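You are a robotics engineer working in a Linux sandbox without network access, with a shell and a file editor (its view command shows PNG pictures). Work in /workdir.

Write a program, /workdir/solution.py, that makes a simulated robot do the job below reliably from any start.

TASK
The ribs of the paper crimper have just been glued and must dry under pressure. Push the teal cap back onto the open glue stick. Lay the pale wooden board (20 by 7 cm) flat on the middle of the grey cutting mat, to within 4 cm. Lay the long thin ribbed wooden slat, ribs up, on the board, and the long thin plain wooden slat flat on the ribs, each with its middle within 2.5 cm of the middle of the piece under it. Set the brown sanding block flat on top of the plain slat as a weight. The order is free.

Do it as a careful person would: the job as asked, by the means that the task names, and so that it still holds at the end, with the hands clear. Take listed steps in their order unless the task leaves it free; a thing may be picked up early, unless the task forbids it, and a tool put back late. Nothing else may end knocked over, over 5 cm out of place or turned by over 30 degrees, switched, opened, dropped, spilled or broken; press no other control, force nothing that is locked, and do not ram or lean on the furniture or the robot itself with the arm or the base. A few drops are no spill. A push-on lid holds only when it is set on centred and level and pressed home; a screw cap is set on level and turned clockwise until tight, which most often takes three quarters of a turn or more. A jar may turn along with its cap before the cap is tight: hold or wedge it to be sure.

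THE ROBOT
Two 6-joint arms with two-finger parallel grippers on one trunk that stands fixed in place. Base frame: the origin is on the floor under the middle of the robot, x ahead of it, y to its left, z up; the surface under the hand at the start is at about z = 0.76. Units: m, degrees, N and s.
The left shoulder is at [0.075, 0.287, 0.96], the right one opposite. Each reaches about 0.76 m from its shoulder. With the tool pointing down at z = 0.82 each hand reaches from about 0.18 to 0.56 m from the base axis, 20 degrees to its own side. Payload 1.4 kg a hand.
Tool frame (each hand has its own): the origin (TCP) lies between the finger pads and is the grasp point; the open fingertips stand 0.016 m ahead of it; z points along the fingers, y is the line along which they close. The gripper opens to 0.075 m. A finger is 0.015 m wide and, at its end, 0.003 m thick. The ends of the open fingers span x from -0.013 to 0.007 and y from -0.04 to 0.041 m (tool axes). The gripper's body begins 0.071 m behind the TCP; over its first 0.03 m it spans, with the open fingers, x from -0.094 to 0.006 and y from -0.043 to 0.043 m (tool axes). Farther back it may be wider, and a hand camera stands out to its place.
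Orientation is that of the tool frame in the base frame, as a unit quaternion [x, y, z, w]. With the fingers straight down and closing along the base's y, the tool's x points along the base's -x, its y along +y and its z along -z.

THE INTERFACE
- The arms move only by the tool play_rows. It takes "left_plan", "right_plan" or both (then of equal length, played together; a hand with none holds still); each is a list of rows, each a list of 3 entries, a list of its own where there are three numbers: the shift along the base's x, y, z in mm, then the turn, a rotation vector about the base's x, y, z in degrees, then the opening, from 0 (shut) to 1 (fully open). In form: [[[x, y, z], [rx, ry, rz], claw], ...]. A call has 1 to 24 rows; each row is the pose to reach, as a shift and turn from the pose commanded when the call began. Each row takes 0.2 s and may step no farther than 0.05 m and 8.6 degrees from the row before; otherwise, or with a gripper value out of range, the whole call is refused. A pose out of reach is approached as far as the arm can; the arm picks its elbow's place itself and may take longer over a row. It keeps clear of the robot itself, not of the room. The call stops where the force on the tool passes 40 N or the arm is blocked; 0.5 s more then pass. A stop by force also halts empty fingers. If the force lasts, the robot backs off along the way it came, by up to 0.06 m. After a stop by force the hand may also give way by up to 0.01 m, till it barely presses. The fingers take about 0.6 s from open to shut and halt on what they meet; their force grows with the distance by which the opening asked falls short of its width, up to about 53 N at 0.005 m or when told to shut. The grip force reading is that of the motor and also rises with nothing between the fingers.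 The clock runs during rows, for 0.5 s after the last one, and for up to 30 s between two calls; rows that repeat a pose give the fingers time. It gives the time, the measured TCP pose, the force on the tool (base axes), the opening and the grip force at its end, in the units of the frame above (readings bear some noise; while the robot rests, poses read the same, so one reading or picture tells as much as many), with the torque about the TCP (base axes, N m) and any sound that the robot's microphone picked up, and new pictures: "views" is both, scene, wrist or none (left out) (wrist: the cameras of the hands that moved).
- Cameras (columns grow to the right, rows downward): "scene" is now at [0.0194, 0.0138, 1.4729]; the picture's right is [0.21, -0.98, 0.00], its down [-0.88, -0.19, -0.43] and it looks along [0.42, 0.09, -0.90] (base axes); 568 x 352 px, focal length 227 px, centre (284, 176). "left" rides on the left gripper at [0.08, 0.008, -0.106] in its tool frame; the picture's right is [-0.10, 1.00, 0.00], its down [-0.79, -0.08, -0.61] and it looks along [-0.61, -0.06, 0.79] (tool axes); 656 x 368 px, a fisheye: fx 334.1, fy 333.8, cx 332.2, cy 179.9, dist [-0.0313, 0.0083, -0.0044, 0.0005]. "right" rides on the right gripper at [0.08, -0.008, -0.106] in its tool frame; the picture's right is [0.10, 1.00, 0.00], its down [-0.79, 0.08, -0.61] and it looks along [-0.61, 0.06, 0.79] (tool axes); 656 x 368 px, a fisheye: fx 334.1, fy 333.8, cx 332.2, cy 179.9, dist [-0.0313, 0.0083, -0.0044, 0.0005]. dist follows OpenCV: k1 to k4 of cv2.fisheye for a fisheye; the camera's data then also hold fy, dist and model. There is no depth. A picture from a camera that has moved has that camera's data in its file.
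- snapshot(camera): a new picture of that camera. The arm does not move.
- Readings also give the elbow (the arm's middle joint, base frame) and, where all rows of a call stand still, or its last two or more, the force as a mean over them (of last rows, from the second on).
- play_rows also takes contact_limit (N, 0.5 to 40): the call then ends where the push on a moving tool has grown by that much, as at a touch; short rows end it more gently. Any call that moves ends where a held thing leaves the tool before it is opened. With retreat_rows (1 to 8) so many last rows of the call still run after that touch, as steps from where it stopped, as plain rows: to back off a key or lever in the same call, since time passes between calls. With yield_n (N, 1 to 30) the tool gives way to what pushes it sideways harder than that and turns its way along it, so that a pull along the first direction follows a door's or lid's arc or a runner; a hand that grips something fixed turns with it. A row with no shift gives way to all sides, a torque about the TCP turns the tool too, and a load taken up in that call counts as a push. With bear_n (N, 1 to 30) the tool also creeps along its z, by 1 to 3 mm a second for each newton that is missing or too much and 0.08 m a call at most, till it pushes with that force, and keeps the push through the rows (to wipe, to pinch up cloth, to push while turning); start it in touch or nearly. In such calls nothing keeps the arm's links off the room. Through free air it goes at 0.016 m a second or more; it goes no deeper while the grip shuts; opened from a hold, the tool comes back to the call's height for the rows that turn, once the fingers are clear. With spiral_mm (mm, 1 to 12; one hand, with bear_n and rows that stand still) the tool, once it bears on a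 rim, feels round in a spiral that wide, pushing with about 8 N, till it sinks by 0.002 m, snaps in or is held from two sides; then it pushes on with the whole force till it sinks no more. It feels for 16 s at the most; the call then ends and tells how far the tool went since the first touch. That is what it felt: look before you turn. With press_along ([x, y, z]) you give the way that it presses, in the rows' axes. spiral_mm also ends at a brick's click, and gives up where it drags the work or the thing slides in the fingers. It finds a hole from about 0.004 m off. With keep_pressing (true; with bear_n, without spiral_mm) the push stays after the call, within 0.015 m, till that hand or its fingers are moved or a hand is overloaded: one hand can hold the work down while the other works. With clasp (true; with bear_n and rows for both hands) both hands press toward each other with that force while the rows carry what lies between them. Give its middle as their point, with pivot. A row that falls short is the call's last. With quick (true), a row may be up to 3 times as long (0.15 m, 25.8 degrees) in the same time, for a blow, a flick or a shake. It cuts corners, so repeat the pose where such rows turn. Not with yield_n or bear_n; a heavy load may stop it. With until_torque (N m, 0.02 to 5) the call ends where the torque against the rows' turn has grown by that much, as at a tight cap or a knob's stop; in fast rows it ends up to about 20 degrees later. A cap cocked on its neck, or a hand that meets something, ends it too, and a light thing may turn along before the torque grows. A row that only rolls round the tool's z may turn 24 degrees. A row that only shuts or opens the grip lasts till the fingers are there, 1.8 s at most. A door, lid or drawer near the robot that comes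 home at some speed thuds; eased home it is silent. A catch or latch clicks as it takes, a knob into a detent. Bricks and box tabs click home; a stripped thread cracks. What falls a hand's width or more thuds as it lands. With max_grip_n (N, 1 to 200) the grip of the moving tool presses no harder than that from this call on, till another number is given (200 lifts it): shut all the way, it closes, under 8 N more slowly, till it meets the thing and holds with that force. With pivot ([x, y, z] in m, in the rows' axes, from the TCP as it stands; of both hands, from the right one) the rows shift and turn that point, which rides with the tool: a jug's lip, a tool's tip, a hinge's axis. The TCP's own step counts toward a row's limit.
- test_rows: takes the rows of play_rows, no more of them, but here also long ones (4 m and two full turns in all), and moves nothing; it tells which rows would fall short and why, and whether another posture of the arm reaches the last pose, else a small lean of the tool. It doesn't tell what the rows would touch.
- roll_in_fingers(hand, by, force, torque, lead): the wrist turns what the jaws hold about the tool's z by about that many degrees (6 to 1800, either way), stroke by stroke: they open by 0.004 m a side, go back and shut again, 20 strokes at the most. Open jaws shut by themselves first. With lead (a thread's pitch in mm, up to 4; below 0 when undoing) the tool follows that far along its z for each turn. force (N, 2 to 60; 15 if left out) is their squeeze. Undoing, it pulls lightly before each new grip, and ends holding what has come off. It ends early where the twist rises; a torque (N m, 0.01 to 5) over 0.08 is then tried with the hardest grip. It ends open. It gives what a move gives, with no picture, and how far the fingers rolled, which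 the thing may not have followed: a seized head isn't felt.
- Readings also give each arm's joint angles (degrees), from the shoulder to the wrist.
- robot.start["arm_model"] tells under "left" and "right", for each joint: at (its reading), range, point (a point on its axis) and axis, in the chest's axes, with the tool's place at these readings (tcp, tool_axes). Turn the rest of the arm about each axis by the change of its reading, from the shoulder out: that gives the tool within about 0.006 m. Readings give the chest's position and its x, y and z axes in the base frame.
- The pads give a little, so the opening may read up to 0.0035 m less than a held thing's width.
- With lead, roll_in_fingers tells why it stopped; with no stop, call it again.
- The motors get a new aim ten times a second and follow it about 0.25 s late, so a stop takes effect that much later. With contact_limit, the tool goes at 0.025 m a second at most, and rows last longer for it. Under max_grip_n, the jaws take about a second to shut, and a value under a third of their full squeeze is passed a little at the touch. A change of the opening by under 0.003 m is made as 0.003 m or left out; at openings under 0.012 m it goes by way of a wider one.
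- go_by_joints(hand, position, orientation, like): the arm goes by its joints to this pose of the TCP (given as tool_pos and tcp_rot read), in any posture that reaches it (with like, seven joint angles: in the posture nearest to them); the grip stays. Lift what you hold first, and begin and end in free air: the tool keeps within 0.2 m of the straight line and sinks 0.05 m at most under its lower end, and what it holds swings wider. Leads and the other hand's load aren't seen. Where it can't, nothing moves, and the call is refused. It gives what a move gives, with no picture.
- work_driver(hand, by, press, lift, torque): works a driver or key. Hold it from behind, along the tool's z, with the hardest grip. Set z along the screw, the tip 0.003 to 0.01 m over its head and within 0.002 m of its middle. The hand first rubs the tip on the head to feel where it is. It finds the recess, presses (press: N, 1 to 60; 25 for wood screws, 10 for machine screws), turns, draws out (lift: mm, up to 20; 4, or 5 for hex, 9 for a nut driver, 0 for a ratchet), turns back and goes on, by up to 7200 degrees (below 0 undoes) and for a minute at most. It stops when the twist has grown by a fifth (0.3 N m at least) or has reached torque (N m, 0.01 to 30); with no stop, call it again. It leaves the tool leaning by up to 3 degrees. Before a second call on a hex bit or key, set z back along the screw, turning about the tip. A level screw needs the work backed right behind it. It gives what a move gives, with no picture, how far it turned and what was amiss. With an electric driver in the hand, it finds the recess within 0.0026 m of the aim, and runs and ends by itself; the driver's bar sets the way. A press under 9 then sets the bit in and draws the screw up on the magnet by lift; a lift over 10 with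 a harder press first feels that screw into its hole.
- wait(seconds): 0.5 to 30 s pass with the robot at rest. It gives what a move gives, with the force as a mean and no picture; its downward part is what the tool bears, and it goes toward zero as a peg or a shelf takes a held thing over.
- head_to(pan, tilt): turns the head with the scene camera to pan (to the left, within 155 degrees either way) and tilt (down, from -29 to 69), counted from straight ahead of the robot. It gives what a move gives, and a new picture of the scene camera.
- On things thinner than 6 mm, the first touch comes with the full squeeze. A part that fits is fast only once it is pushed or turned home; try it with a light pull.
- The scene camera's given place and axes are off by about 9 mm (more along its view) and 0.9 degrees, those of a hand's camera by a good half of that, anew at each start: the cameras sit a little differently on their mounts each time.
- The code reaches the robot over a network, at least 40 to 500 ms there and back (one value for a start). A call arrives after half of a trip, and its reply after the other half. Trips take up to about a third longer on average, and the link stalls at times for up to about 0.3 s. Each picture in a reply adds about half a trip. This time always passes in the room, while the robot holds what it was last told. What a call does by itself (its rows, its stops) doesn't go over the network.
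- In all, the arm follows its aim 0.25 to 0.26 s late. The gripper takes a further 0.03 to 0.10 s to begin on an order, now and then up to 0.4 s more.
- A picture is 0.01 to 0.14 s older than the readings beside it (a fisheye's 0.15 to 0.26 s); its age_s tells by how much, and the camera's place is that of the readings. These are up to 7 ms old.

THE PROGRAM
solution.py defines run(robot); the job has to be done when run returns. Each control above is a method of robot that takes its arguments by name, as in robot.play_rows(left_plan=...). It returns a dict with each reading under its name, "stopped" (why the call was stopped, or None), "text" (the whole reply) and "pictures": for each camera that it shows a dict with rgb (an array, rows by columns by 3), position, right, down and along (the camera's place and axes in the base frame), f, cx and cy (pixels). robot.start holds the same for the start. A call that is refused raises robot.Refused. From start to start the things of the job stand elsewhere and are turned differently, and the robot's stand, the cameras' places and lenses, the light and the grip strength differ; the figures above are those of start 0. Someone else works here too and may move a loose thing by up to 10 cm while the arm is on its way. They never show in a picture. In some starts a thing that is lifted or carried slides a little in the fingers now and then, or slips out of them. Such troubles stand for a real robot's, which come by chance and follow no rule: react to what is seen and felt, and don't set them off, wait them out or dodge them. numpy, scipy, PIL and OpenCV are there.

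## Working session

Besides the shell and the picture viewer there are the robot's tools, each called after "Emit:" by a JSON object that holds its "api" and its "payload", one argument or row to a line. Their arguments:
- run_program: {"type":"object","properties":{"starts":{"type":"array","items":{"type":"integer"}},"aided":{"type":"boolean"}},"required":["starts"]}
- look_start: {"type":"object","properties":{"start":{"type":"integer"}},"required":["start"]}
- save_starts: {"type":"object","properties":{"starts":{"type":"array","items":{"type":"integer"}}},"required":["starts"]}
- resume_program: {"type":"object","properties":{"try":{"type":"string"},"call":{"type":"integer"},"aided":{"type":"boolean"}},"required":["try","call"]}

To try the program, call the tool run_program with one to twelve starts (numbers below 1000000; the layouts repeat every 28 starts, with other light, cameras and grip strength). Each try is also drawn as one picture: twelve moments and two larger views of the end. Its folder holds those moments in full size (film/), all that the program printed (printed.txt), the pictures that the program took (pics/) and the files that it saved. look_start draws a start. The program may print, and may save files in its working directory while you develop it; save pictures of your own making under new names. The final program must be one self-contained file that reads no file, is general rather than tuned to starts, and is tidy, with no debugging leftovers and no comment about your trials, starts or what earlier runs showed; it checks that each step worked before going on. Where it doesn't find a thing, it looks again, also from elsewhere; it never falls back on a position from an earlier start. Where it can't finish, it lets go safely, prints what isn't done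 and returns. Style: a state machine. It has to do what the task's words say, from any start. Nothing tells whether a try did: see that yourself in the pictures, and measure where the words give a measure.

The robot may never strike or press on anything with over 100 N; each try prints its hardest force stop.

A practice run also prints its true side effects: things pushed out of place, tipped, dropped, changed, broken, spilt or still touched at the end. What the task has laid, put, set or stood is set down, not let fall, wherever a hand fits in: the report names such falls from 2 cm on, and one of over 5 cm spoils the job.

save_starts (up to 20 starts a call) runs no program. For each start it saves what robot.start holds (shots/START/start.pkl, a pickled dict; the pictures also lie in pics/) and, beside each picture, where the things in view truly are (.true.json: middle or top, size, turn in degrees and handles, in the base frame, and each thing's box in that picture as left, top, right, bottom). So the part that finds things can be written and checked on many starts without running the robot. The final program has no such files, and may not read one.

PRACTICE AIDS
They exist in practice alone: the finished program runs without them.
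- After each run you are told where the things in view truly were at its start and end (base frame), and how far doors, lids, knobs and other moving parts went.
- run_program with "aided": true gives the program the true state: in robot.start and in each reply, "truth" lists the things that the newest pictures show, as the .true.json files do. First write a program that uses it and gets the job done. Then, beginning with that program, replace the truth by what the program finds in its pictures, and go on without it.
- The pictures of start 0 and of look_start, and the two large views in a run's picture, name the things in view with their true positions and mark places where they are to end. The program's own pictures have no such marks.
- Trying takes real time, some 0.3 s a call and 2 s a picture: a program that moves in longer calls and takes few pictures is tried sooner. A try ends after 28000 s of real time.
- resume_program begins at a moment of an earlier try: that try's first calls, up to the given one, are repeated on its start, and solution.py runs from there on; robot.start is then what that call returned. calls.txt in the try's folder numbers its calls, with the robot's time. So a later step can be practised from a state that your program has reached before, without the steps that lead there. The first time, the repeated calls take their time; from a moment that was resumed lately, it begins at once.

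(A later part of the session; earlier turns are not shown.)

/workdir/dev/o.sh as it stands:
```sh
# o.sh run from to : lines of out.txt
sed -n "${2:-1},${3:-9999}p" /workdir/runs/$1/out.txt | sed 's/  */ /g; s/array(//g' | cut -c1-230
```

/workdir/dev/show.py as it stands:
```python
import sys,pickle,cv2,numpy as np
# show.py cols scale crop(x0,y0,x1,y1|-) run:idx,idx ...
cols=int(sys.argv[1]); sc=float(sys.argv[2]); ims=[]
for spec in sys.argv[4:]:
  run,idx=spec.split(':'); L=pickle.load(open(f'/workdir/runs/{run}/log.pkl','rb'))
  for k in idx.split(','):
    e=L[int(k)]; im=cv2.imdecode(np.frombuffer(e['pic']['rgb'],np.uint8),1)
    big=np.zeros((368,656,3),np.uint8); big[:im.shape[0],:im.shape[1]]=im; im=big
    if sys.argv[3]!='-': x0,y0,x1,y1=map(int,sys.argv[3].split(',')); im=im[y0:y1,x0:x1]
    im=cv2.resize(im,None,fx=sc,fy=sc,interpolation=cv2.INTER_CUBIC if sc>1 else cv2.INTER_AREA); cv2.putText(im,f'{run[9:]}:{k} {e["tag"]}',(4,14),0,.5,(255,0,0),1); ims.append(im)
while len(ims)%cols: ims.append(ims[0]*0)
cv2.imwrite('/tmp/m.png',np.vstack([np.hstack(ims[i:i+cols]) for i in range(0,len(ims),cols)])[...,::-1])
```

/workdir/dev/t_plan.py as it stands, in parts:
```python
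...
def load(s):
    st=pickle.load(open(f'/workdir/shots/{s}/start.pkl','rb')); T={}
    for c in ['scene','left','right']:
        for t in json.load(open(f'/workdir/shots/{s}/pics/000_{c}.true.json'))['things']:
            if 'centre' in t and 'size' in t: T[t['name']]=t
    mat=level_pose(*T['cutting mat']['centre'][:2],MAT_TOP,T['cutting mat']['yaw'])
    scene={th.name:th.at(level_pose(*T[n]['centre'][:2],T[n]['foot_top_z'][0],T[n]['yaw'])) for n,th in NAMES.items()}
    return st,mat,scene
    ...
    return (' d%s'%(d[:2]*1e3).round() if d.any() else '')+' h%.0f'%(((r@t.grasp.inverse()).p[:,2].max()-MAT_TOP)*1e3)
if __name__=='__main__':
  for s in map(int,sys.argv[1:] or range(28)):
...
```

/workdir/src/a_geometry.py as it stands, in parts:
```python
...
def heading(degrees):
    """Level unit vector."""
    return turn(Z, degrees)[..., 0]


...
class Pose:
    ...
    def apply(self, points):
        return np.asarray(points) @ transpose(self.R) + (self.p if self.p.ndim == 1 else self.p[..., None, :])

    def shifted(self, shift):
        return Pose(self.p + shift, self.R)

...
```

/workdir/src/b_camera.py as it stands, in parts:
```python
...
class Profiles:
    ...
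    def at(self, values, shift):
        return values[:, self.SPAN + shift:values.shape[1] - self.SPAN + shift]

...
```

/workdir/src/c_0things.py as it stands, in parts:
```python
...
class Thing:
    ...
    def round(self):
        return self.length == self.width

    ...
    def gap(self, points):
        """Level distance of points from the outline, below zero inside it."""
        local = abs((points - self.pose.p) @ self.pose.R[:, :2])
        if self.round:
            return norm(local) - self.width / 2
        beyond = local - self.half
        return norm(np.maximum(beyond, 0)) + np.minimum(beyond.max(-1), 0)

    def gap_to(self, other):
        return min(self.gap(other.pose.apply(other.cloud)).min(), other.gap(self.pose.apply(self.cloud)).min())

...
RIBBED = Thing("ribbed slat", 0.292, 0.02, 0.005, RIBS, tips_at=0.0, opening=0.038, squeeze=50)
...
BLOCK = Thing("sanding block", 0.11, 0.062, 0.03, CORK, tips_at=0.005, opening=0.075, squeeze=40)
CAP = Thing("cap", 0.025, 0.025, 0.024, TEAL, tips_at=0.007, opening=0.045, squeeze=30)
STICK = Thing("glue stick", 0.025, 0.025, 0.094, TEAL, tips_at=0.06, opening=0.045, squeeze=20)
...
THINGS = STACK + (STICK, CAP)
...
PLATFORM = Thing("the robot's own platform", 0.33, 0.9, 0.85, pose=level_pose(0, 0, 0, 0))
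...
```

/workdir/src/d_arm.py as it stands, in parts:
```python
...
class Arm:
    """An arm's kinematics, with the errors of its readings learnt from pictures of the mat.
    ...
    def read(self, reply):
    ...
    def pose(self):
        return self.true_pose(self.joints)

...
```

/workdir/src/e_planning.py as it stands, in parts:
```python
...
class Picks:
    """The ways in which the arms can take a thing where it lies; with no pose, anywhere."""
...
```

```bash
cd /workdir && cat > dev/t_mover.py <<'EOF'
import sys
sys.argv=sys.argv[:1]
exec(open('/workdir/dev/t_plan.py').read().split("if __name__")[0])
rng=np.random.default_rng(0)
tot={}
for s in range(28):
    st,mat,scene=load(s); arms=[Arm(n,st) for n in('left','right')]; o=[]
    for th in THINGS:
        if th is STICK: continue
        n=bad=0; worst=0
        for k in range(40):
            d=rng.uniform(.05,.1)*heading(rng.uniform(0,360)); t=scene[th.name].at(scene[th.name].pose.shifted(d))
            others=[x for x in scene.values() if x.name!=th.name]
            if any(t.gap_to(x)<0.005 for x in others): continue
            if PLATFORM.gap(t.pose.apply(t.corners)).min()<-0.05: continue
            n+=1
            p=Picks(arms,t,others,leaning=True)
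            if not p.options: bad+=1
        o.append(f'{th.name[:6]} {bad}/{n}')
        a=tot.setdefault(th.name,[0,0]); a[0]+=bad; a[1]+=n
    print(s,' | '.join(o),'  ',{k[:5]:tuple((v.pose.p[:2]).round(2))+(round(v.pose.yaw),) for k,v in scene.items() if v.slat}.__repr__().replace('np.float64',''),flush=True)
print(tot)
EOF
time python3 dev/t_mover.py; grep -h disturbed runs/02[0-6]*/out.txt | sort | uniq -c | sort -rn | head -50
```

```text
0 board 0/10 | ribbed 0/26 | plain  0/40 | sandin 0/40 | cap 1/40    {'ribbe': ((0.61), (-0.06), 45), 'plain': ((0.36), (0.26), 45)}
1 board 0/40 | ribbed 2/40 | plain  0/31 | sandin 0/40 | cap 0/28    {'ribbe': ((0.73), (-0.16), 45), 'plain': ((0.38), (0.14), 45)}
2 board 0/24 | ribbed 0/26 | plain  0/27 | sandin 0/26 | cap 0/29    {'ribbe': ((0.58), (-0.16), 45), 'plain': ((0.32), (0.09), 45)}
3 board 0/35 | ribbed 0/40 | plain  0/38 | sandin 10/35 | cap 0/40    {'ribbe': ((0.62), (-0.28), 45), 'plain': ((0.38), (0.2), 45)}
4 board 0/19 | ribbed 0/27 | plain  0/38 | sandin 0/25 | cap 0/38    {'ribbe': ((0.6), (-0.2), 45), 'plain': ((0.35), (0.2), 45)}
5 board 0/22 | ribbed 0/31 | plain  0/26 | sandin 0/40 | cap 0/29    {'ribbe': ((0.64), (-0.19), 45), 'plain': ((0.27), (0.11), 45)}
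6 board 0/26 | ribbed 0/39 | plain  0/31 | sandin 0/36 | cap 0/35    {'ribbe': ((0.58), (-0.32), 45), 'plain': ((0.37), (0.08), 45)}
7 board 0/40 | ribbed 0/40 | plain  0/27 | sandin 0/38 | cap 0/32    {'ribbe': ((0.68), (-0.29), 45), 'plain': ((0.35), (0.06), 45)}
8 board 0/28 | ribbed 0/35 | plain  0/29 | sandin 1/37 | cap 0/31    {'ribbe': ((0.68), (-0.19), 45), 'plain': ((0.31), (0.09), 45)}
9 board 0/40 | ribbed 8/40 | plain  0/34 | sandin 0/40 | cap 0/37    {'ribbe': ((0.77), (-0.11), 45), 'plain': ((0.29), (0.14), 45)}
10 board 0/33 | ribbed 0/34 | plain  0/39 | sandin 0/40 | cap 0/39    {'ribbe': ((0.69), (-0.05), 45), 'plain': ((0.31), (0.24), 45)}
11 board 0/27 | ribbed 0/39 | plain  0/39 | sandin 0/39 | cap 0/37    {'ribbe': ((0.7), (-0.09), 45), 'plain': ((0.34), (0.18), 45)}
12 board 0/29 | ribbed 0/36 | plain  0/40 | sandin 0/34 | cap 0/31    {'ribbe': ((0.68), (-0.14), 45), 'plain': ((0.35), (0.25), 45)}
13 board 0/39 | ribbed 0/40 | plain  0/24 | sandin 0/34 | cap 1/34    {'ribbe': ((0.7), (-0.15), 45), 'plain': ((0.24), (0.1), 45)}
14 board 0/40 | ribbed 14/40 | plain  0/40 | sandin 9/40 | cap 0/37    {'ribbe': ((0.77), (-0.16), 45), 'plain': ((0.43), (0.23), 45)}
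15 board 0/39 | ribbed 8/37 | plain  0/32 | sandin 0/37 | cap 0/39    {'ribbe': ((0.74), (-0.04), 45), 'plain': ((0.39), (0.2), 45)}
16 board 0/33 | ribbed 0/36 | plain  0/36 | sandin 0/30 | cap 0/40    {'ribbe': ((0.71), (-0.15), 45), 'plain': ((0.35), (0.14), 45)}
17 board 0/36 | ribbed 2/40 | plain  0/29 | sandin 0/26 | cap 0/37    {'ribbe': ((0.66), (-0.36), 45), 'plain': ((0.3), (0.03), 45)}
18 board 0/23 | ribbed 0/40 | plain  0/39 | sandin 0/32 | cap 0/39    {'ribbe': ((0.6), (-0.28), 45), 'plain': ((0.31), (0.15), 45)}
19 board 0/24 | ribbed 0/40 | plain  0/40 | sandin 0/36 | cap 0/40    {'ribbe': ((0.66), (-0.31), 45), 'plain': ((0.36), (0.18), 45)}
20 board 0/32 | ribbed 0/40 | plain  0/40 | sandin 0/40 | cap 0/37    {'ribbe': ((0.54), (-0.31), 0), 'plain': ((0.39), (0.27), 0)}
21 board 0/37 | ribbed 5/34 | plain  0/40 | sandin 1/33 | cap 0/40    {'ribbe': ((0.73), (-0.04), 45), 'plain': ((0.37), (0.26), 45)}
22 board 0/33 | ribbed 2/40 | plain  0/28 | sandin 0/25 | cap 0/34    {'ribbe': ((0.73), (-0.1), 45), 'plain': ((0.37), (0.2), 45)}
23 board 0/39 | ribbed 0/40 | plain  0/23 | sandin 0/37 | cap 1/36    {'ribbe': ((0.66), (-0.26), 45), 'plain': ((0.27), (0.12), 45)}
24 board 0/19 | ribbed 0/28 | plain  0/34 | sandin 0/25 | cap 2/39    {'ribbe': ((0.58), (-0.19), 45), 'plain': ((0.38), (0.23), 45)}
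25 board 0/29 | ribbed 0/40 | plain  0/24 | sandin 0/22 | cap 0/38    {'ribbe': ((0.66), (-0.23), 45), 'plain': ((0.4), (0.13), 45)}
26 board 0/29 | ribbed 0/37 | plain  0/40 | sandin 3/31 | cap 0/40    {'ribbe': ((0.69), (-0.15), 45), 'plain': ((0.44), (0.25), 45)}
27 board 0/29 | ribbed 7/40 | plain  0/27 | sandin 0/24 | cap 0/37    {'ribbe': ((0.74), (-0.2), 45), 'plain': ((0.28), (0.19), 45)}
{'board': [0, 854], 'ribbed slat': [48, 1025], 'plain slat': [0, 935], 'sanding block': [24, 942], 'cap': [5, 1013]}
     30    disturbed [('plain slat', 0)]
      1    disturbed [('sanding block', 93)]
      1    disturbed [('sanding block', 90)]
      1    disturbed [('sanding block', 64)]
      1    disturbed [('sanding block', 59)]
      1    disturbed [('ribbed slat', 82)]
      1    disturbed [('ribbed slat', 76)]
      1    disturbed [('ribbed slat', 35)]
      1    disturbed [('ribbed slat', 25)]
      1    disturbed [('ribbed slat', 23)]
      1    disturbed [('ribbed slat', 21)]
      1    disturbed [('ribbed slat', 14)]
      1    disturbed [('ribbed slat', 13)]
      1    disturbed [('ribbed slat', 1)]
      1    disturbed [('ribbed slat', 0)]
      1    disturbed [('plain slat', 31)]
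      1    disturbed [('plain slat', 13)]
      1    disturbed [('glue stick', 63)]
      1    disturbed [('board', 85)]
      1    disturbed [('board', 82)]
      1    disturbed [('board', 79)]
      1    disturbed [('board', 59)]
      1    disturbed [('board', 54)]
      1    disturbed [('board', 52)]
real	5m4.276s
user	4m46.437s
sys	0m17.845s
```

```bash
cd /workdir && sh dev/o.sh 026_start63 1 200 | cut -c1-220
```

```text
 look 0 s surve 
 look 1 r searc 366/366 j31.2 
 look 2 l searc 336/348 j22.8 
== cap right tilt -0 lean 0 off -0 cost 0.7 [ 0.349 -0.046 0.762] -45 -> [ 0.296 -0.049 0.832] -15 11s t=44 call 14
 look 3 r appro 217/235 j6.3 *cap[-0.6 0.3 0. 0. 0. ] 
 look 4 r appro 133/137 j3.8 *cap[-0.6 0.2 0. 0. 0. ] 
 look 5 r grasp 111/111 j0.7 *cap[-0.1 -0.7 0. 0. 0. ] op24.6 
 look 6 r carry 145/171 j1.5 *cap[-0.9 -0.6 0.5 0. 0. ] op24.6 
 look 7 r carry 281/300 j1.0 *cap[-0. -0.6 0.7 0. 0. ] op24.6 
 look 8 r press 345/373 j0.6 *cap[-0.2 -1.1 0.1 0. 15. ] op24.6 
 look 9 r press 313/345 j0.2 *cap[-0.8 -0.7 0. 0. 15. ] op24.6 
 touch [-0.1 -0.5 -0.2] aim depth -8.9 F [0.2 0.6 4.5]
 press [-0. 0. -2.3] [ 1.7 0.7 -1.3] F [ 0.3 -0.3 5.7]
 press [-0.1 -0.4 -2.5] [ 2.4 0.8 -1.8] F [-0.9 -0.4 8.2]
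 press [-0.1 0.1 -2.7] [ 3.1 1. -2.4] F [ 0.5 -0.6 10.8]
 HEARD/STOP press_cap snap None 115.5 [[1.3, 1. , 0.4]), [-0.7, -0.4, 12. ])] [0.075, 0.0246]
 press [ 0. 0.4 -3.8] [ 3.6 1.2 -3. ] F [-0.7 -0.4 12. ]
 look 10 r relea 238/255 j0.9 ~plain 12 plain [-13. -0. -1. 0. 0.] 
 look 11 r relea 262/285 j0.5 ~plain 11 
 placed (target-true) [ 1.9 -0.8 0. 0. 0. ]
== board left tilt 35 lean 0 off -23 cost 1.4 [ 0.514 -0.085 0.762] -75 -> [0.523 0.004 0.762] -10 48s t=128 call 61
 look 12 l appro 339/339 j2.1 *board[-0.1 0.2 0. -0.3 0. ] 
 look 13 l appro 210/210 j1.8 *board[ 0. 0.1 0. -0.2 0. ] 
 look 14 l grasp 199/200 j1.4 *board[ 0.3 0.4 0.3 -0. 1. ] op58.8 
 look 15 l carry 247/248 j1.2 *board[ 0.2 -0. -0.3 -0. 2. ] op58.8 
 look 16 l carry 245/246 j0.3 *board[-0.4 0.4 -0. -0. 1. ] op58.8 
 look 17 l set_d 249/249 j0.2 *board[ 0.2 0.4 -0.7 -0.1 1. ] op58.8 
 touch [ 1.7 0.5 -0.4] aim depth -5.1 F [-1.2 0.8 2. ]
 look 18 l relea 310/312 j2.0 *board[ 1.2 -0.2 0. 0.1 0. ] 
 look 19 l relea 420/423 j2.6 *board[ 0.5 -0.2 0. 0. 0. ] 
 placed (target-true) [ 1.2 -1.7 0. 0.1 0. ]
== ribbed slat right tilt 35 lean 0 off -66 cost 2.1 [ 0.654 -0.281 0.76 ] 45 -> [0.524 0.002 0.774] -10 10s t=203 call 98
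 look 20 r appro 341/341 j2.4 *ribbed[-0.9 1.7 0.5 -0.1 0. ] 
 look 21 r appro 237/242 j8.5 *ribbed[-0.9 0.2 0.5 0.1 0. ] 
 touch [ 5.6 -5.1 0.4] aim depth -12.4 F [ 4.7 -0.5 2. ]
 look 22 r grasp 203/217 j9.5 *ribbed[-10.1 1.2 0.3 1.2 1. ] op18.3 
!! carry Trouble('there is no way to carry the ribbed slat') call 122
 touch [ 2.6 -4.1 -2.7] aim depth -13.3 F [-2.3 0.9 1.5]
 HEARD/STOP survey None stopped in row 17 (right hand): the arm was blocked; the commanded pose is now the measured one 267.2 [[-0.4, -0.8, 0. ]), [-5. , -2.2, -1.5])] [0.075, 0.0381]
!! survey Trouble('the right arm was stopped: stopped in row 17 (right hand): the arm was blocked; the commanded pose is now the measured one') call 131
 look 23 s surve ~ribbed10 
== ribbed slat right tilt 35 lean 0 off -80 cost 2.3 [ 0.65 -0.275 0.76 ] 44 -> [0.524 0.002 0.774] -10 8s t=276 call 134
 look 24 r appro 335/353 j9.4 ~ribbed9 *ribbed[ 2.2 -2.4 0.5 -0.2 0. ] 
 look 25 r appro 237/240 j3.4 *ribbed[ 2.2 -0.4 0.5 -0.1 0. ] 
!! grasp Trouble('the right arm was stopped: out of reach') call 145
 look 26 s surve 
== ribbed slat right tilt 40 lean 0 off -66 cost 5.5 [ 0.656 -0.275 0.76 ] 44 -> [0.524 0.002 0.774] -10 5s t=311 call 148
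 look 27 r appro 371/375 j7.3 *ribbed[ 0.8 0.2 0.5 -0.2 0. ] 
 look 28 r appro 220/223 j4.4 *ribbed[ 0.8 1.8 0.5 -0.1 0. ] 
 touch [-2.3 3.2 -2. ] aim depth -13.5 F [-8.3 1.2 9.1]
 look 29 r grasp 210/221 j1.9 *ribbed[ 3.4 3.4 0.7 -0.3 1. ] op18.3 
 look 30 r carry 195/201 j3.7 *ribbed[ 1.6 1.6 -0.6 -0.4 3. ] op18.3 
 look 31 r carry 213/213 j5.3 *ribbed[-0.2 -0.3 -0.4 -0.3 3. ] op18.3 
 look 32 r carry 277/277 j4.5 *ribbed[-0.9 -0.3 -0.5 0.2 2. ] op18.3 
 look 33 r carry 350/351 j4.0 *ribbed[-0.2 -0.8 -0.4 -0.6 2. ] op18.3 
 look 34 r set_d 345/345 j1.2 *ribbed[-0.3 -0.3 -0.7 -0. 1. ] op18.3 
 touch [-0.2 2.9 0.4] tips 0.7 F [-1.7 -1.9 3.1]
 look 35 r relea 353/354 j1.4 *ribbed[ 0.3 -0.8 0.5 -0.6 0. ] 
 look 36 r relea 403/403 j5.1 *ribbed[ 0.3 -0.5 0.5 -0.4 0. ] 
 placed (target-true) [-1. -3. 0.5 -1. 0. ]
== plain slat left tilt 25 lean 0 off -5 cost 0.5 [0.326 0.072 0.76 ] -135 -> [0.526 0.005 0.779] 171 4s t=386 call 195
 look 37 l appro 289/291 j2.2 *plain [-1.5 0. -0.5 -0. 0. ] ['ribbed slat']
 disturbed [('ribbed slat', 0)]
 look 38 s surve ['ribbed slat']
 look 39 s surve ['ribbed slat']
 look 40 s surve ['ribbed slat']
 look 41 s surve ['ribbed slat']
 look 42 s surve ['ribbed slat']
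 look 43 l searc 378/384 j0.8 ['ribbed slat']
 look 44 r searc 334/341 j2.1 
== plain slat left tilt 25 lean 0 off -20 cost 0.4 [0.326 0.072 0.76 ] -135 -> [0.525 0.005 0.779] 171 13s t=459 call 216
 look 45 l appro 299/300 j0.6 *plain [-1.1 0. -0.5 -0. 0. ] 
 look 46 l appro 235/237 j1.2 *plain [-0.8 0.1 -0.5 -0.2 0. ] 
 touch [0.8 0.7 0.3] aim depth -8.6 F [-2. 0.8 6.6]
 look 47 l grasp 157/158 j1.2 *plain [-0.6 -0.3 0.4 0.3 1. ] op18.3 
 look 48 l carry 238/238 j1.4 ~glue s62 glue s[ 42. -46. 0. 0. 0.] *plain [-0.6 0.2 -0.1 -0.1 0. ] op18.3 
 look 49 l carry 304/304 j1.6 glue s[ 42. -46. 0. 0. 0.] *plain [-0.5 0.1 -0.8 0. 1. ] op18.3 
 look 50 l carry 307/307 j1.6 glue s[ 42. -46. 0. 0. 0.] *plain [-0. -0.2 -1.3 -0. 0. ] op18.3 
 look 51 l set_d 291/292 j0.3 glue s[ 42. -46. 0. 0. 0.] *plain [-0.1 0.1 -1.3 -0.1 0. ] op18.3 
 touch [-0.9 0.3 -0.9] tips 0.5 F [-6.7 3.4 1.9]
 look 52 l relea 312/314 j0.7 glue s[ 42. -46. 0. 0. 0.] *plain [-0.6 0.2 0.5 -0.3 0. ] 
 look 53 l relea 396/397 j0.6 glue s[ 42. -46. 0. 0. 0.] *plain [-0.8 0.3 0.5 -0.3 0. ] 
 placed (target-true) [ 0.1 -0.3 0.5 -0.3 0. ]
== glue stick right tilt 14 lean 0 off -2 cost 0.0 [ 0.337 -0.095 0.762] -45 -> [ 0.295 -0.049 0.762] -45 2s t=535 call 257
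 look 54 r appro 218/224 j3.0 ~glue s63 *glue s[-0.2 0.3 0.5 0. 0. ] 
 disturbed [('glue stick', 63)]
== sanding block left tilt 25 lean 0 off -5 cost 0.5 [0.58 0.167 0.762] -54 -> [0.525 0.005 0.782] -9 6s t=551 call 262
 look 55 l appro 359/359 j3.2 *sandin[ 0.2 0.9 0. -0.2 0. ] 
 look 56 l appro 287/289 j1.6 *sandin[ 2. 0.7 0. -0.3 0. ] 
 look 57 l grasp 215/215 j0.4 *sandin[-0.4 0.9 -0.9 -0.4 1. ] op61.2 
 look 58 l carry 234/234 j1.2 *sandin[ 0.1 0.9 -0.6 0.3 1. ] op61.2 
 look 59 l carry 212/213 j1.1 *sandin[-0.2 0.6 -0.2 0.3 0. ] op61.2 
 look 60 l set_d 229/229 j0.3 *sandin[-0.1 0.6 -0.2 0.1 1. ] op61.2 
 touch [-0.6 0.1 -0.9] aim depth -1.4 F [ 5.7 -5.1 3.8]
 look 61 l relea 293/293 j0.6 *sandin[ 1.5 0.1 0. -0.3 0. ] 
 look 62 l relea 388/388 j0.4 *sandin[ 0.7 -0.1 0. -0.3 0. ] 
 placed (target-true) [-2.3 0.6 0. -0.3 0. ]
 look 63 s confi 
end t=642 call 303
```

```bash
cd /workdir && cat > dev/t_mover2.py <<'EOF'
import sys
sys.argv=sys.argv[:1]
exec(open('/workdir/dev/t_plan.py').read().split("if __name__")[0])
T0=TILTS
for s,th in [(1,RIBBED),(9,RIBBED),(14,RIBBED),(15,RIBBED),(17,RIBBED),(21,RIBBED),(22,RIBBED),(27,RIBBED),(3,BLOCK),(14,BLOCK),(26,BLOCK),(8,BLOCK),(24,CAP),(13,CAP)]:
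    rng=np.random.default_rng(s)
    st,mat,scene=load(s); arms=[Arm(n,st) for n in('left','right')]
    if s==1: print(arms[1].limits)
    res=np.zeros(5,int); why=[]
    for k in range(40):
        d=rng.uniform(.05,.1)*heading(rng.uniform(0,360)); t=scene[th.name].at(scene[th.name].pose.shifted(d))
        others=[x for x in scene.values() if x.name!=th.name]
        if any(t.gap_to(x)<0.005 for x in others): continue
        res[0]+=1
        for j,tl in enumerate((T0,(-20,),(-28,),(-35,)),1):
            TILTS=tl
            if Picks(arms,t,others,leaning=True).options: break
            res[j]+=1
            if j==4: why.append((t.pose.p[:2].round(2).tolist(),round(min(t.gap_to(x) for x in others)*1e3)))
    print(s,th.name,'%.0f'%scene[th.name].pose.yaw,res,why[:5],flush=True)
EOF
time python3 dev/t_mover2.py; python3 dev/show.py 2 1 - 026_start63:21,22,37,48
```

```text
[[-148.  173.]
 [ -88.  118.]
 [   2.  146.]
 [ -88.   88.]
 [   2.  178.]
 [-118.  118.]]
1 ribbed slat 45 [40  3  3  3  3] [([0.82, -0.18], 192), ([0.81, -0.15], 162), ([0.8, -0.2], 195)]
9 ribbed slat 45 [40 13 13 13 13] [([0.84, -0.16], 234), ([0.85, -0.16], 241), ([0.84, -0.08], 191), ([0.87, -0.12], 236), ([0.85, -0.16], 243)]
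14 ribbed slat 45 [40 12 12 12 12] [([0.83, -0.23], 239), ([0.85, -0.13], 226), ([0.83, -0.21], 234), ([0.85, -0.14], 234), ([0.81, -0.2], 217)]
15 ribbed slat 45 [38  9  9  9  9] [([0.8, -0.02], 126), ([0.81, -0.05], 153), ([0.81, -0.07], 165), ([0.81, -0.07], 163), ([0.81, -0.05], 155)]
17 ribbed slat 45 [40  1  1  1  1] [([0.7, -0.44], 235)]
21 ribbed slat 45 [35 11 11 11 11] [([0.8, 0.0], 138), ([0.81, -0.05], 142), ([0.78, 0.0], 121), ([0.8, -0.04], 133), ([0.76, 0.04], 97)]
22 ribbed slat 45 [40  5  5  5  5] [([0.81, -0.09], 181), ([0.81, -0.11], 188), ([0.81, -0.12], 187), ([0.82, -0.12], 195), ([0.81, -0.13], 193)]
27 ribbed slat 45 [40  8  8  8  8] [([0.8, -0.23], 237), ([0.82, -0.25], 265), ([0.81, -0.25], 253), ([0.84, -0.19], 262), ([0.83, -0.18], 251)]
3 sanding block 81 [32  4  4  4  4] [([0.68, 0.19], 121), ([0.67, 0.17], 110), ([0.67, 0.27], 152), ([0.68, 0.19], 118)]
14 sanding block 83 [40  7  7  7  7] [([0.66, 0.09], 127), ([0.68, 0.19], 140), ([0.66, 0.11], 146), ([0.68, 0.17], 151), ([0.66, 0.17], 136)]
26 sanding block 96 [34  5  5  5  5] [([0.69, 0.07], 84), ([0.69, 0.11], 110), ([0.7, 0.11], 107), ([0.7, 0.13], 124), ([0.68, 0.08], 89)]
8 sanding block -177 [34  0  0  0  0] []
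24 cap -45 [39  2  1  1  1] [([0.27, 0.07], 13)]
13 cap -45 [33  4  3  3  3] [([0.17, -0.02], 13), ([0.17, -0.04], 29), ([0.18, -0.01], 9)]
real	0m29.347s
user	0m28.131s
sys	0m1.396s
```

View /tmp/m.png

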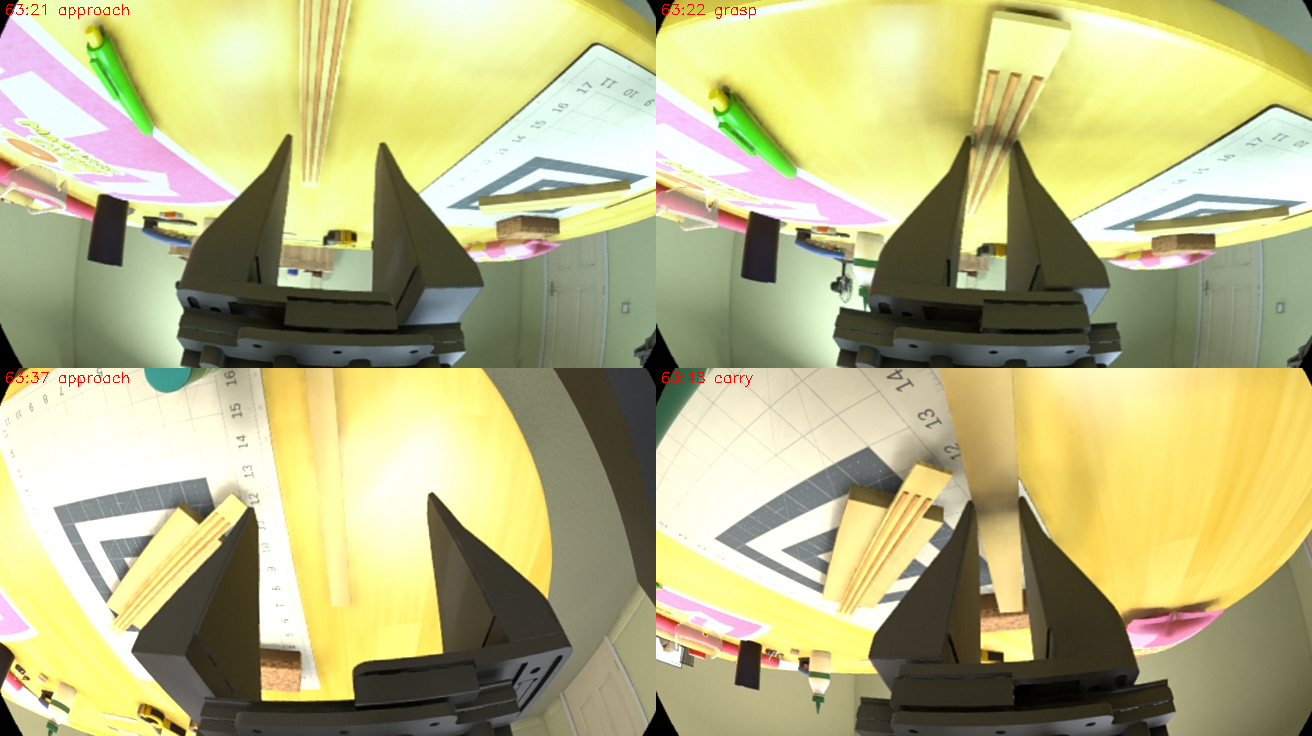

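```bash
cd /workdir && cat dev/one.py; cat src/g_0finding.py
```

```text
# one.py run name k,k : verbose locate
exec(open('/workdir/dev/lib.py').read())
L=log(sys.argv[1]); ims=[]; _of=Sighting.of
def of(view,guess,others):
    r=_of(view,guess,others)
    if guess.name.startswith(sys.argv[2]):
        first=not ims or ims[-1][0]!=k
        print(k,'kept' if first else 'cand','guess',err_of(guess,e).round(),'fit',err_of(r.thing,e).round(),r.fit.agreeing,r.fit.expected,'sup %.2f'%r.support,'clear',r.clear,'hue',has_its_hue(view,r.thing,others),'sd',(np.sqrt(np.diag(np.linalg.inv(r.fit.information+np.eye(3))))[:2]*1e3).round(1))
        if first: ims.append((k,big(e,1.5)))
        p=r.thing.pose; dots(ims[-1][1],view.project(p.apply(outline(guess,p.inverse().apply(view.pose.p))[0])),(255,0,0) if first else (0,0,255),1.5)
    return r
Sighting.of=staticmethod(of)
for k in map(int,sys.argv[3].split(',')):
    e=L[k]; S,v,held=restore(e); S.update(v,held); print('  ->',[(n,err_of(t,e).round()) for n,t in S.scene.items() if n.startswith(sys.argv[2])],S.missing())
save([i for _,i in ims],min(2,len(ims)))
# ---------------------------------------------------------------- finding things

STICK_FOOT, RIB_PITCH = 0.0155, 0.0065
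HUES = (WOOD, RIBS, CORK, TEAL, PURPLE)
ROUNDING = {CORK: 0.004, TEAL: 0.0006, PURPLE: 0.001}
# How far a held thing may be off: along the pads, across them and down, its swing and its turn.
FIRM_HOLD, LOOSE_HOLD = (0.0012, 0.0006, 0.0008, 0.6, 0.5), (0.003, 0.0006, 0.005, 3.0, 0.5)
LABEL = Thing("label", 0.025, 0.025, SEAT - STICK_FOOT, TEAL, pose=level_pose(0, 0, STICK_FOOT, 0))
GLUE = Thing("glue", 0.0176, 0.0176, TIP - NECK, PURPLE, pose=level_pose(0, 0, NECK, 0))
RIB = Thing("rib", 0.248, 0.0028, 0.001, RIBS)
RIB_BED = PLAIN.at(level_pose(0, 0, 0, 0))


def coloured_parts(thing):
    """The parts of a thing that have one hue, in its own frame."""
    if thing.hue is RIBS:
        return [RIB_BED, *(RIB.at(level_pose(0, k * RIB_PITCH, RIB_BED.height, 0)) for k in (-1, 0, 1))]
    if thing.hue is PURPLE:
        return [LABEL, GLUE]
    if thing.name == STICK.name:
        return [replace(LABEL, height=thing.height - STICK_FOOT)]
    return [thing.at(level_pose(0, 0, 0, 0))]


def outline(thing, eye):
    """Marks on the edges that show from the eye, in the thing's frame: points, tangents, weights, hues."""
    marks = []
    for part in coloured_parts(thing):
        rounding = ROUNDING.get(part.hue, 0.0)
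        corners = part.pose.apply(part.corners * [*(1 - rounding / part.half), 0] + rounding * Z)
        sides, up = np.roll(corners, -1, 0) - corners, (part.height - 2 * rounding) * Z
        facing = (np.cross(sides, Z) * (eye - corners)).sum(1) > 0
        top_glares = part.hue is TEAL and part is not LABEL and eye[2] - part.top < 0.55 * norm(eye[:2])
        edges = []
        for corner, side, faces, faced in zip(corners, sides, facing, np.roll(facing, 1)):
            between_ribs = part.hue is RIBS and side[0] != 0 and abs(corner[1]) < RIB_PITCH
            if faces and part.height > 0.004:
                edges.append((corner, side, 0.45 if part.hue is WOOD else 1))
            if part.hue in (WOOD, RIBS) or not (faces or top_glares or part is LABEL):
                edges.append((corner + up, side, 0.45 if between_ribs else 1))
            if faces and top_glares:
                edges.append((corner + up + side, -side, 1))
            if faces != faced and part.height > 0.015:
                edges.append((corner + up * faces, -up if faces else up, 1))
        for start, edge, weight in edges:
            count = max(1, round(norm(edge) / (0.008 if norm(edge) > 0.15 else 0.004)))
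            points = start + edge * (np.arange(count)[:, None] + 0.5) / count
            points += rounding * unit(np.cross(points - eye, edge))
            marks += [(point, unit(edge), weight, HUES.index(part.hue)) for point in points
                      if part is not RIB_BED or abs(point[0]) > RIB.length / 2]
    return tuple(np.array(column) for column in zip(*marks))


def in_plain_view(view, points, others):
    """Which points show, and not from so far and low that nothing can be made out."""
    eye = view.pose.p
    plain = view.shows(view.project(points)) & (norm(points - eye) < 0.17 + 1.4 * (eye[2] - MAT_TOP))
    plain[plain] = ~covered(eye, points[plain], others, 0.003)
    return plain


def edge_response(view, scan, hue):
    """How well each place on the scan lines fits an edge with this hue on its inner side."""
    if hue is RIBS:
        return np.sqrt(np.maximum(-scan.rise(scan.read(view.red)), 0) / 0.018)
    likeness = scan.read(view.likeness(hue))
    outside = 0 if hue is WOOD else scan.at(likeness, 4)
    gate = np.clip((scan.at(likeness, -4) - outside) / 0.3, 0, 1)
    contrasts = scan.read(view.contrasts)
    level = np.percentile(contrasts[..., 0], 75, axis=1, keepdims=True) + 30
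    return np.sqrt(gate * norm(scan.rise(contrasts)) / level / 0.06)


def fit_thing(view, thing, pose_at, spreads, others):
    """Fits a thing's outline; pose_at gives its pose for a state whose numbers have these spreads."""
    eye = view.pose.p

    def marks_at(x, radius):
        pose = pose_at(x)
        local, tangents, weights, hues = outline(thing, pose.inverse().apply(eye))
        points, tangents = pose.apply(local), tangents @ pose.R.T
        _, normals, scale = image_normals(view, points, tangents, unit(np.cross(points - eye, tangents)))
        blends_in = covered(eye, 2 * points - eye, [other for other in others if other.hue is thing.hue is WOOD], 0.002)
        usable = in_plain_view(view, points, others) & ((weights > 0.5) | (scale > 0.8))
        weights = np.where(blends_in, 0.45, weights)

        def respond(scan):
            return sum((hues[usable, None] == k) * edge_response(view, scan, HUES[k]) for k in np.unique(hues[usable]))

        return Marks(lambda y: view.project(pose_at(y).apply(local[usable])), normals[usable], respond, weights[usable])

    return fit_edges(view, marks_at, np.diag(np.square(spreads)), 1e-2 * np.array(spreads))


def slid(thing, x):
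    """A lying thing's pose after a shift along and across itself and a turn."""
    return thing.pose @ level_pose(x[0], x[1], 0, x[2])


def fit_lying(view, thing, others, spread=0.004):
    if thing.hue is RIBS and view.grain(thing.pose.p) > 0.0026:
        thing = replace(thing, hue=WOOD)
    turn_spread = 1e-3 if thing.round else np.degrees(spread / (thing.length / 2))
    return fit_thing(view, thing, lambda x: slid(thing, x), (spread * (2 if thing.slat else 1), spread, turn_spread), others)


def fit_held(view, thing, tool, grasp, others):
    """The tool's pose in the frame of the thing that it holds, which may have slid or swung between the pads."""
    ahead = unit(np.cross(tool.R[:, 1], Z))
    pads = Pose(tool.apply(PAD_MIDDLE), np.array([ahead, tool.R[:, 1], np.cross(ahead, tool.R[:, 1])]).T)
    held = pads.inverse() @ tool @ grasp.inverse()

    def fitted(spreads, sunk=0.0, swung=0.0):
        def pose_at(x):
            return pads @ Pose(x[:3] - sunk * Z, from_rotvec([0, x[3] + swung, x[4]])) @ held

        fit = fit_thing(view, thing, pose_at, spreads, others)
        return fit, pose_at(fit.x).inverse() @ tool

    best, found = fitted(FIRM_HOLD)
    if best.share < 0.95:
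        least = best.support + best.bonus + 0.1 * best.agreeing + 6
        sinkings = np.arange(0, min(thing.height, 0.025), 0.011)
        swings = (0,) if thing.round else (0, -9, 9, -18, 18, -28, 28) if thing.slat else (0, -8, 8)
        for fit, slipped in (fitted(LOOSE_HOLD, *slip) for slip in combinations(sinkings, swings)):
            hanging = tool @ slipped.inverse()
            possible = hanging.p[2] < (pads @ held).p[2] + 0.003 and hanging.apply(thing.corners)[:, 2].min() > TABLE_TOP - 0.008
            if possible and fit.share > 0.6 and fit.support + fit.bonus > least:
                best, found, least = fit, slipped, fit.support + fit.bonus
    return found if best.support + best.bonus > 0 else grasp


def has_its_hue(view, thing, others):
    """Whether what shows of a flat thing's top has the right colour; the ribs make a slat browner."""
    points = thing.pose.apply(combinations(np.linspace(-0.75, 0.75, 21), np.linspace(-0.5, 0.5, 5), [1]) * [*thing.half, thing.height])
    pixels = view.project(points[in_plain_view(view, points, others)])
    if thing.round or len(pixels) < 15:
        return True
    if not thing.slat:
        return view.sample(view.likeness(thing.hue), pixels).mean() > 0.5
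    brown = view.sample(view.red - 0.2 * (view.blue - WOOD[2]), pixels).mean()
    return (brown > np.interp(view.grain(thing.pose.p), (0.0015, 0.003), (0.045, 0.02))) == (thing.hue is RIBS)


def may_still_stand(view, thing, others):
    """Whether an upright thing's colour shows along its axis, as far as that is in view."""
    part = coloured_parts(thing)[0]
    points = thing.pose.apply(np.linspace(part.bottom, part.top, 12)[:, None] * Z)
    pixels = view.project(points[in_plain_view(view, points, others)])
    return len(pixels) < 3 or view.sample(view.likeness(part.hue), pixels).mean() > 0.5


def stands_out(colours, size):
    """How clearly each pixel differs from its surroundings; a lamp's glare on the table does not."""
    around = cv2.medianBlur(colours.astype(np.uint8), size).astype(np.float32)
    return np.clip(norm(colours - around) / (norm(around) + 30) / 0.05, 0, 1)


def candidates(view, guess, reach, turns, others, step=0.003):
    """The likeliest places of a thing at the guess's height, within reach and so many degrees of it."""
    half = guess.length / 2 + 0.018
    layers = [(part.hue, part.bottom + part.height * share) for part in coloured_parts(guess) for share in (0.3, 0.6, 0.9)]
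    margins = np.array([half, min(half, guess.width / 2 + 0.018 + half * np.sin(np.radians(turns)))])
    evidence = 0
    for hue, height in layers if guess.round else [(guess.hue, 0.7 * guess.height)]:
        points = plane_grid(guess.pose.shifted(height * Z), *(reach + margins), step)
        pixels = view.project(points)
        likeness = view.sample(view.likeness(hue), pixels)
        if guess.slat:
            likeness *= stands_out(view.sample(view.rgb, pixels), 1 + 2 * round(1.5 * guess.width / step))
        evidence = evidence + (likeness - np.float32(0.3)) * in_plain_view(view, points, others)
    if evidence.max() < 0.15:
        return []
    scores, yaws = [], [0] if guess.round else np.arange(-turns, turns, np.degrees(0.008 / half))
    spots = plane_grid(level_pose(0, 0, 0, 0), *margins, step)
    for yaw in yaws:
        gap = guess.at(level_pose(0, 0, 0, yaw)).gap(spots)
        inside, around = gap < -(0.005 if guess.round else 0.002), (gap > 0.004) & (gap < 0.016)
        template = inside / inside.sum() - (0.3 if guess.round else 0.7) * around / around.sum()
        scores.append(cv2.matchTemplate(evidence, template.astype(np.float32), cv2.TM_CCORR))
    scores, turned = np.max(scores, 0), np.argmax(scores, 0)
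    rows, columns = np.array(template.shape) // 2
    places, found = points[rows:-rows, columns:-columns], []
    while len(found) < 4 and scores.max() > 0.15:
        best = np.unravel_index(scores.argmax(), scores.shape)
        found.append(guess.at(level_pose(*places[best][:2], guess.bottom, guess.pose.yaw + yaws[turned[best]])))
        scores[replace(found[-1], length=guess.length * (2 if guess.slat else 1)).gap(places) < 0.008] = -np.inf
    return found
```

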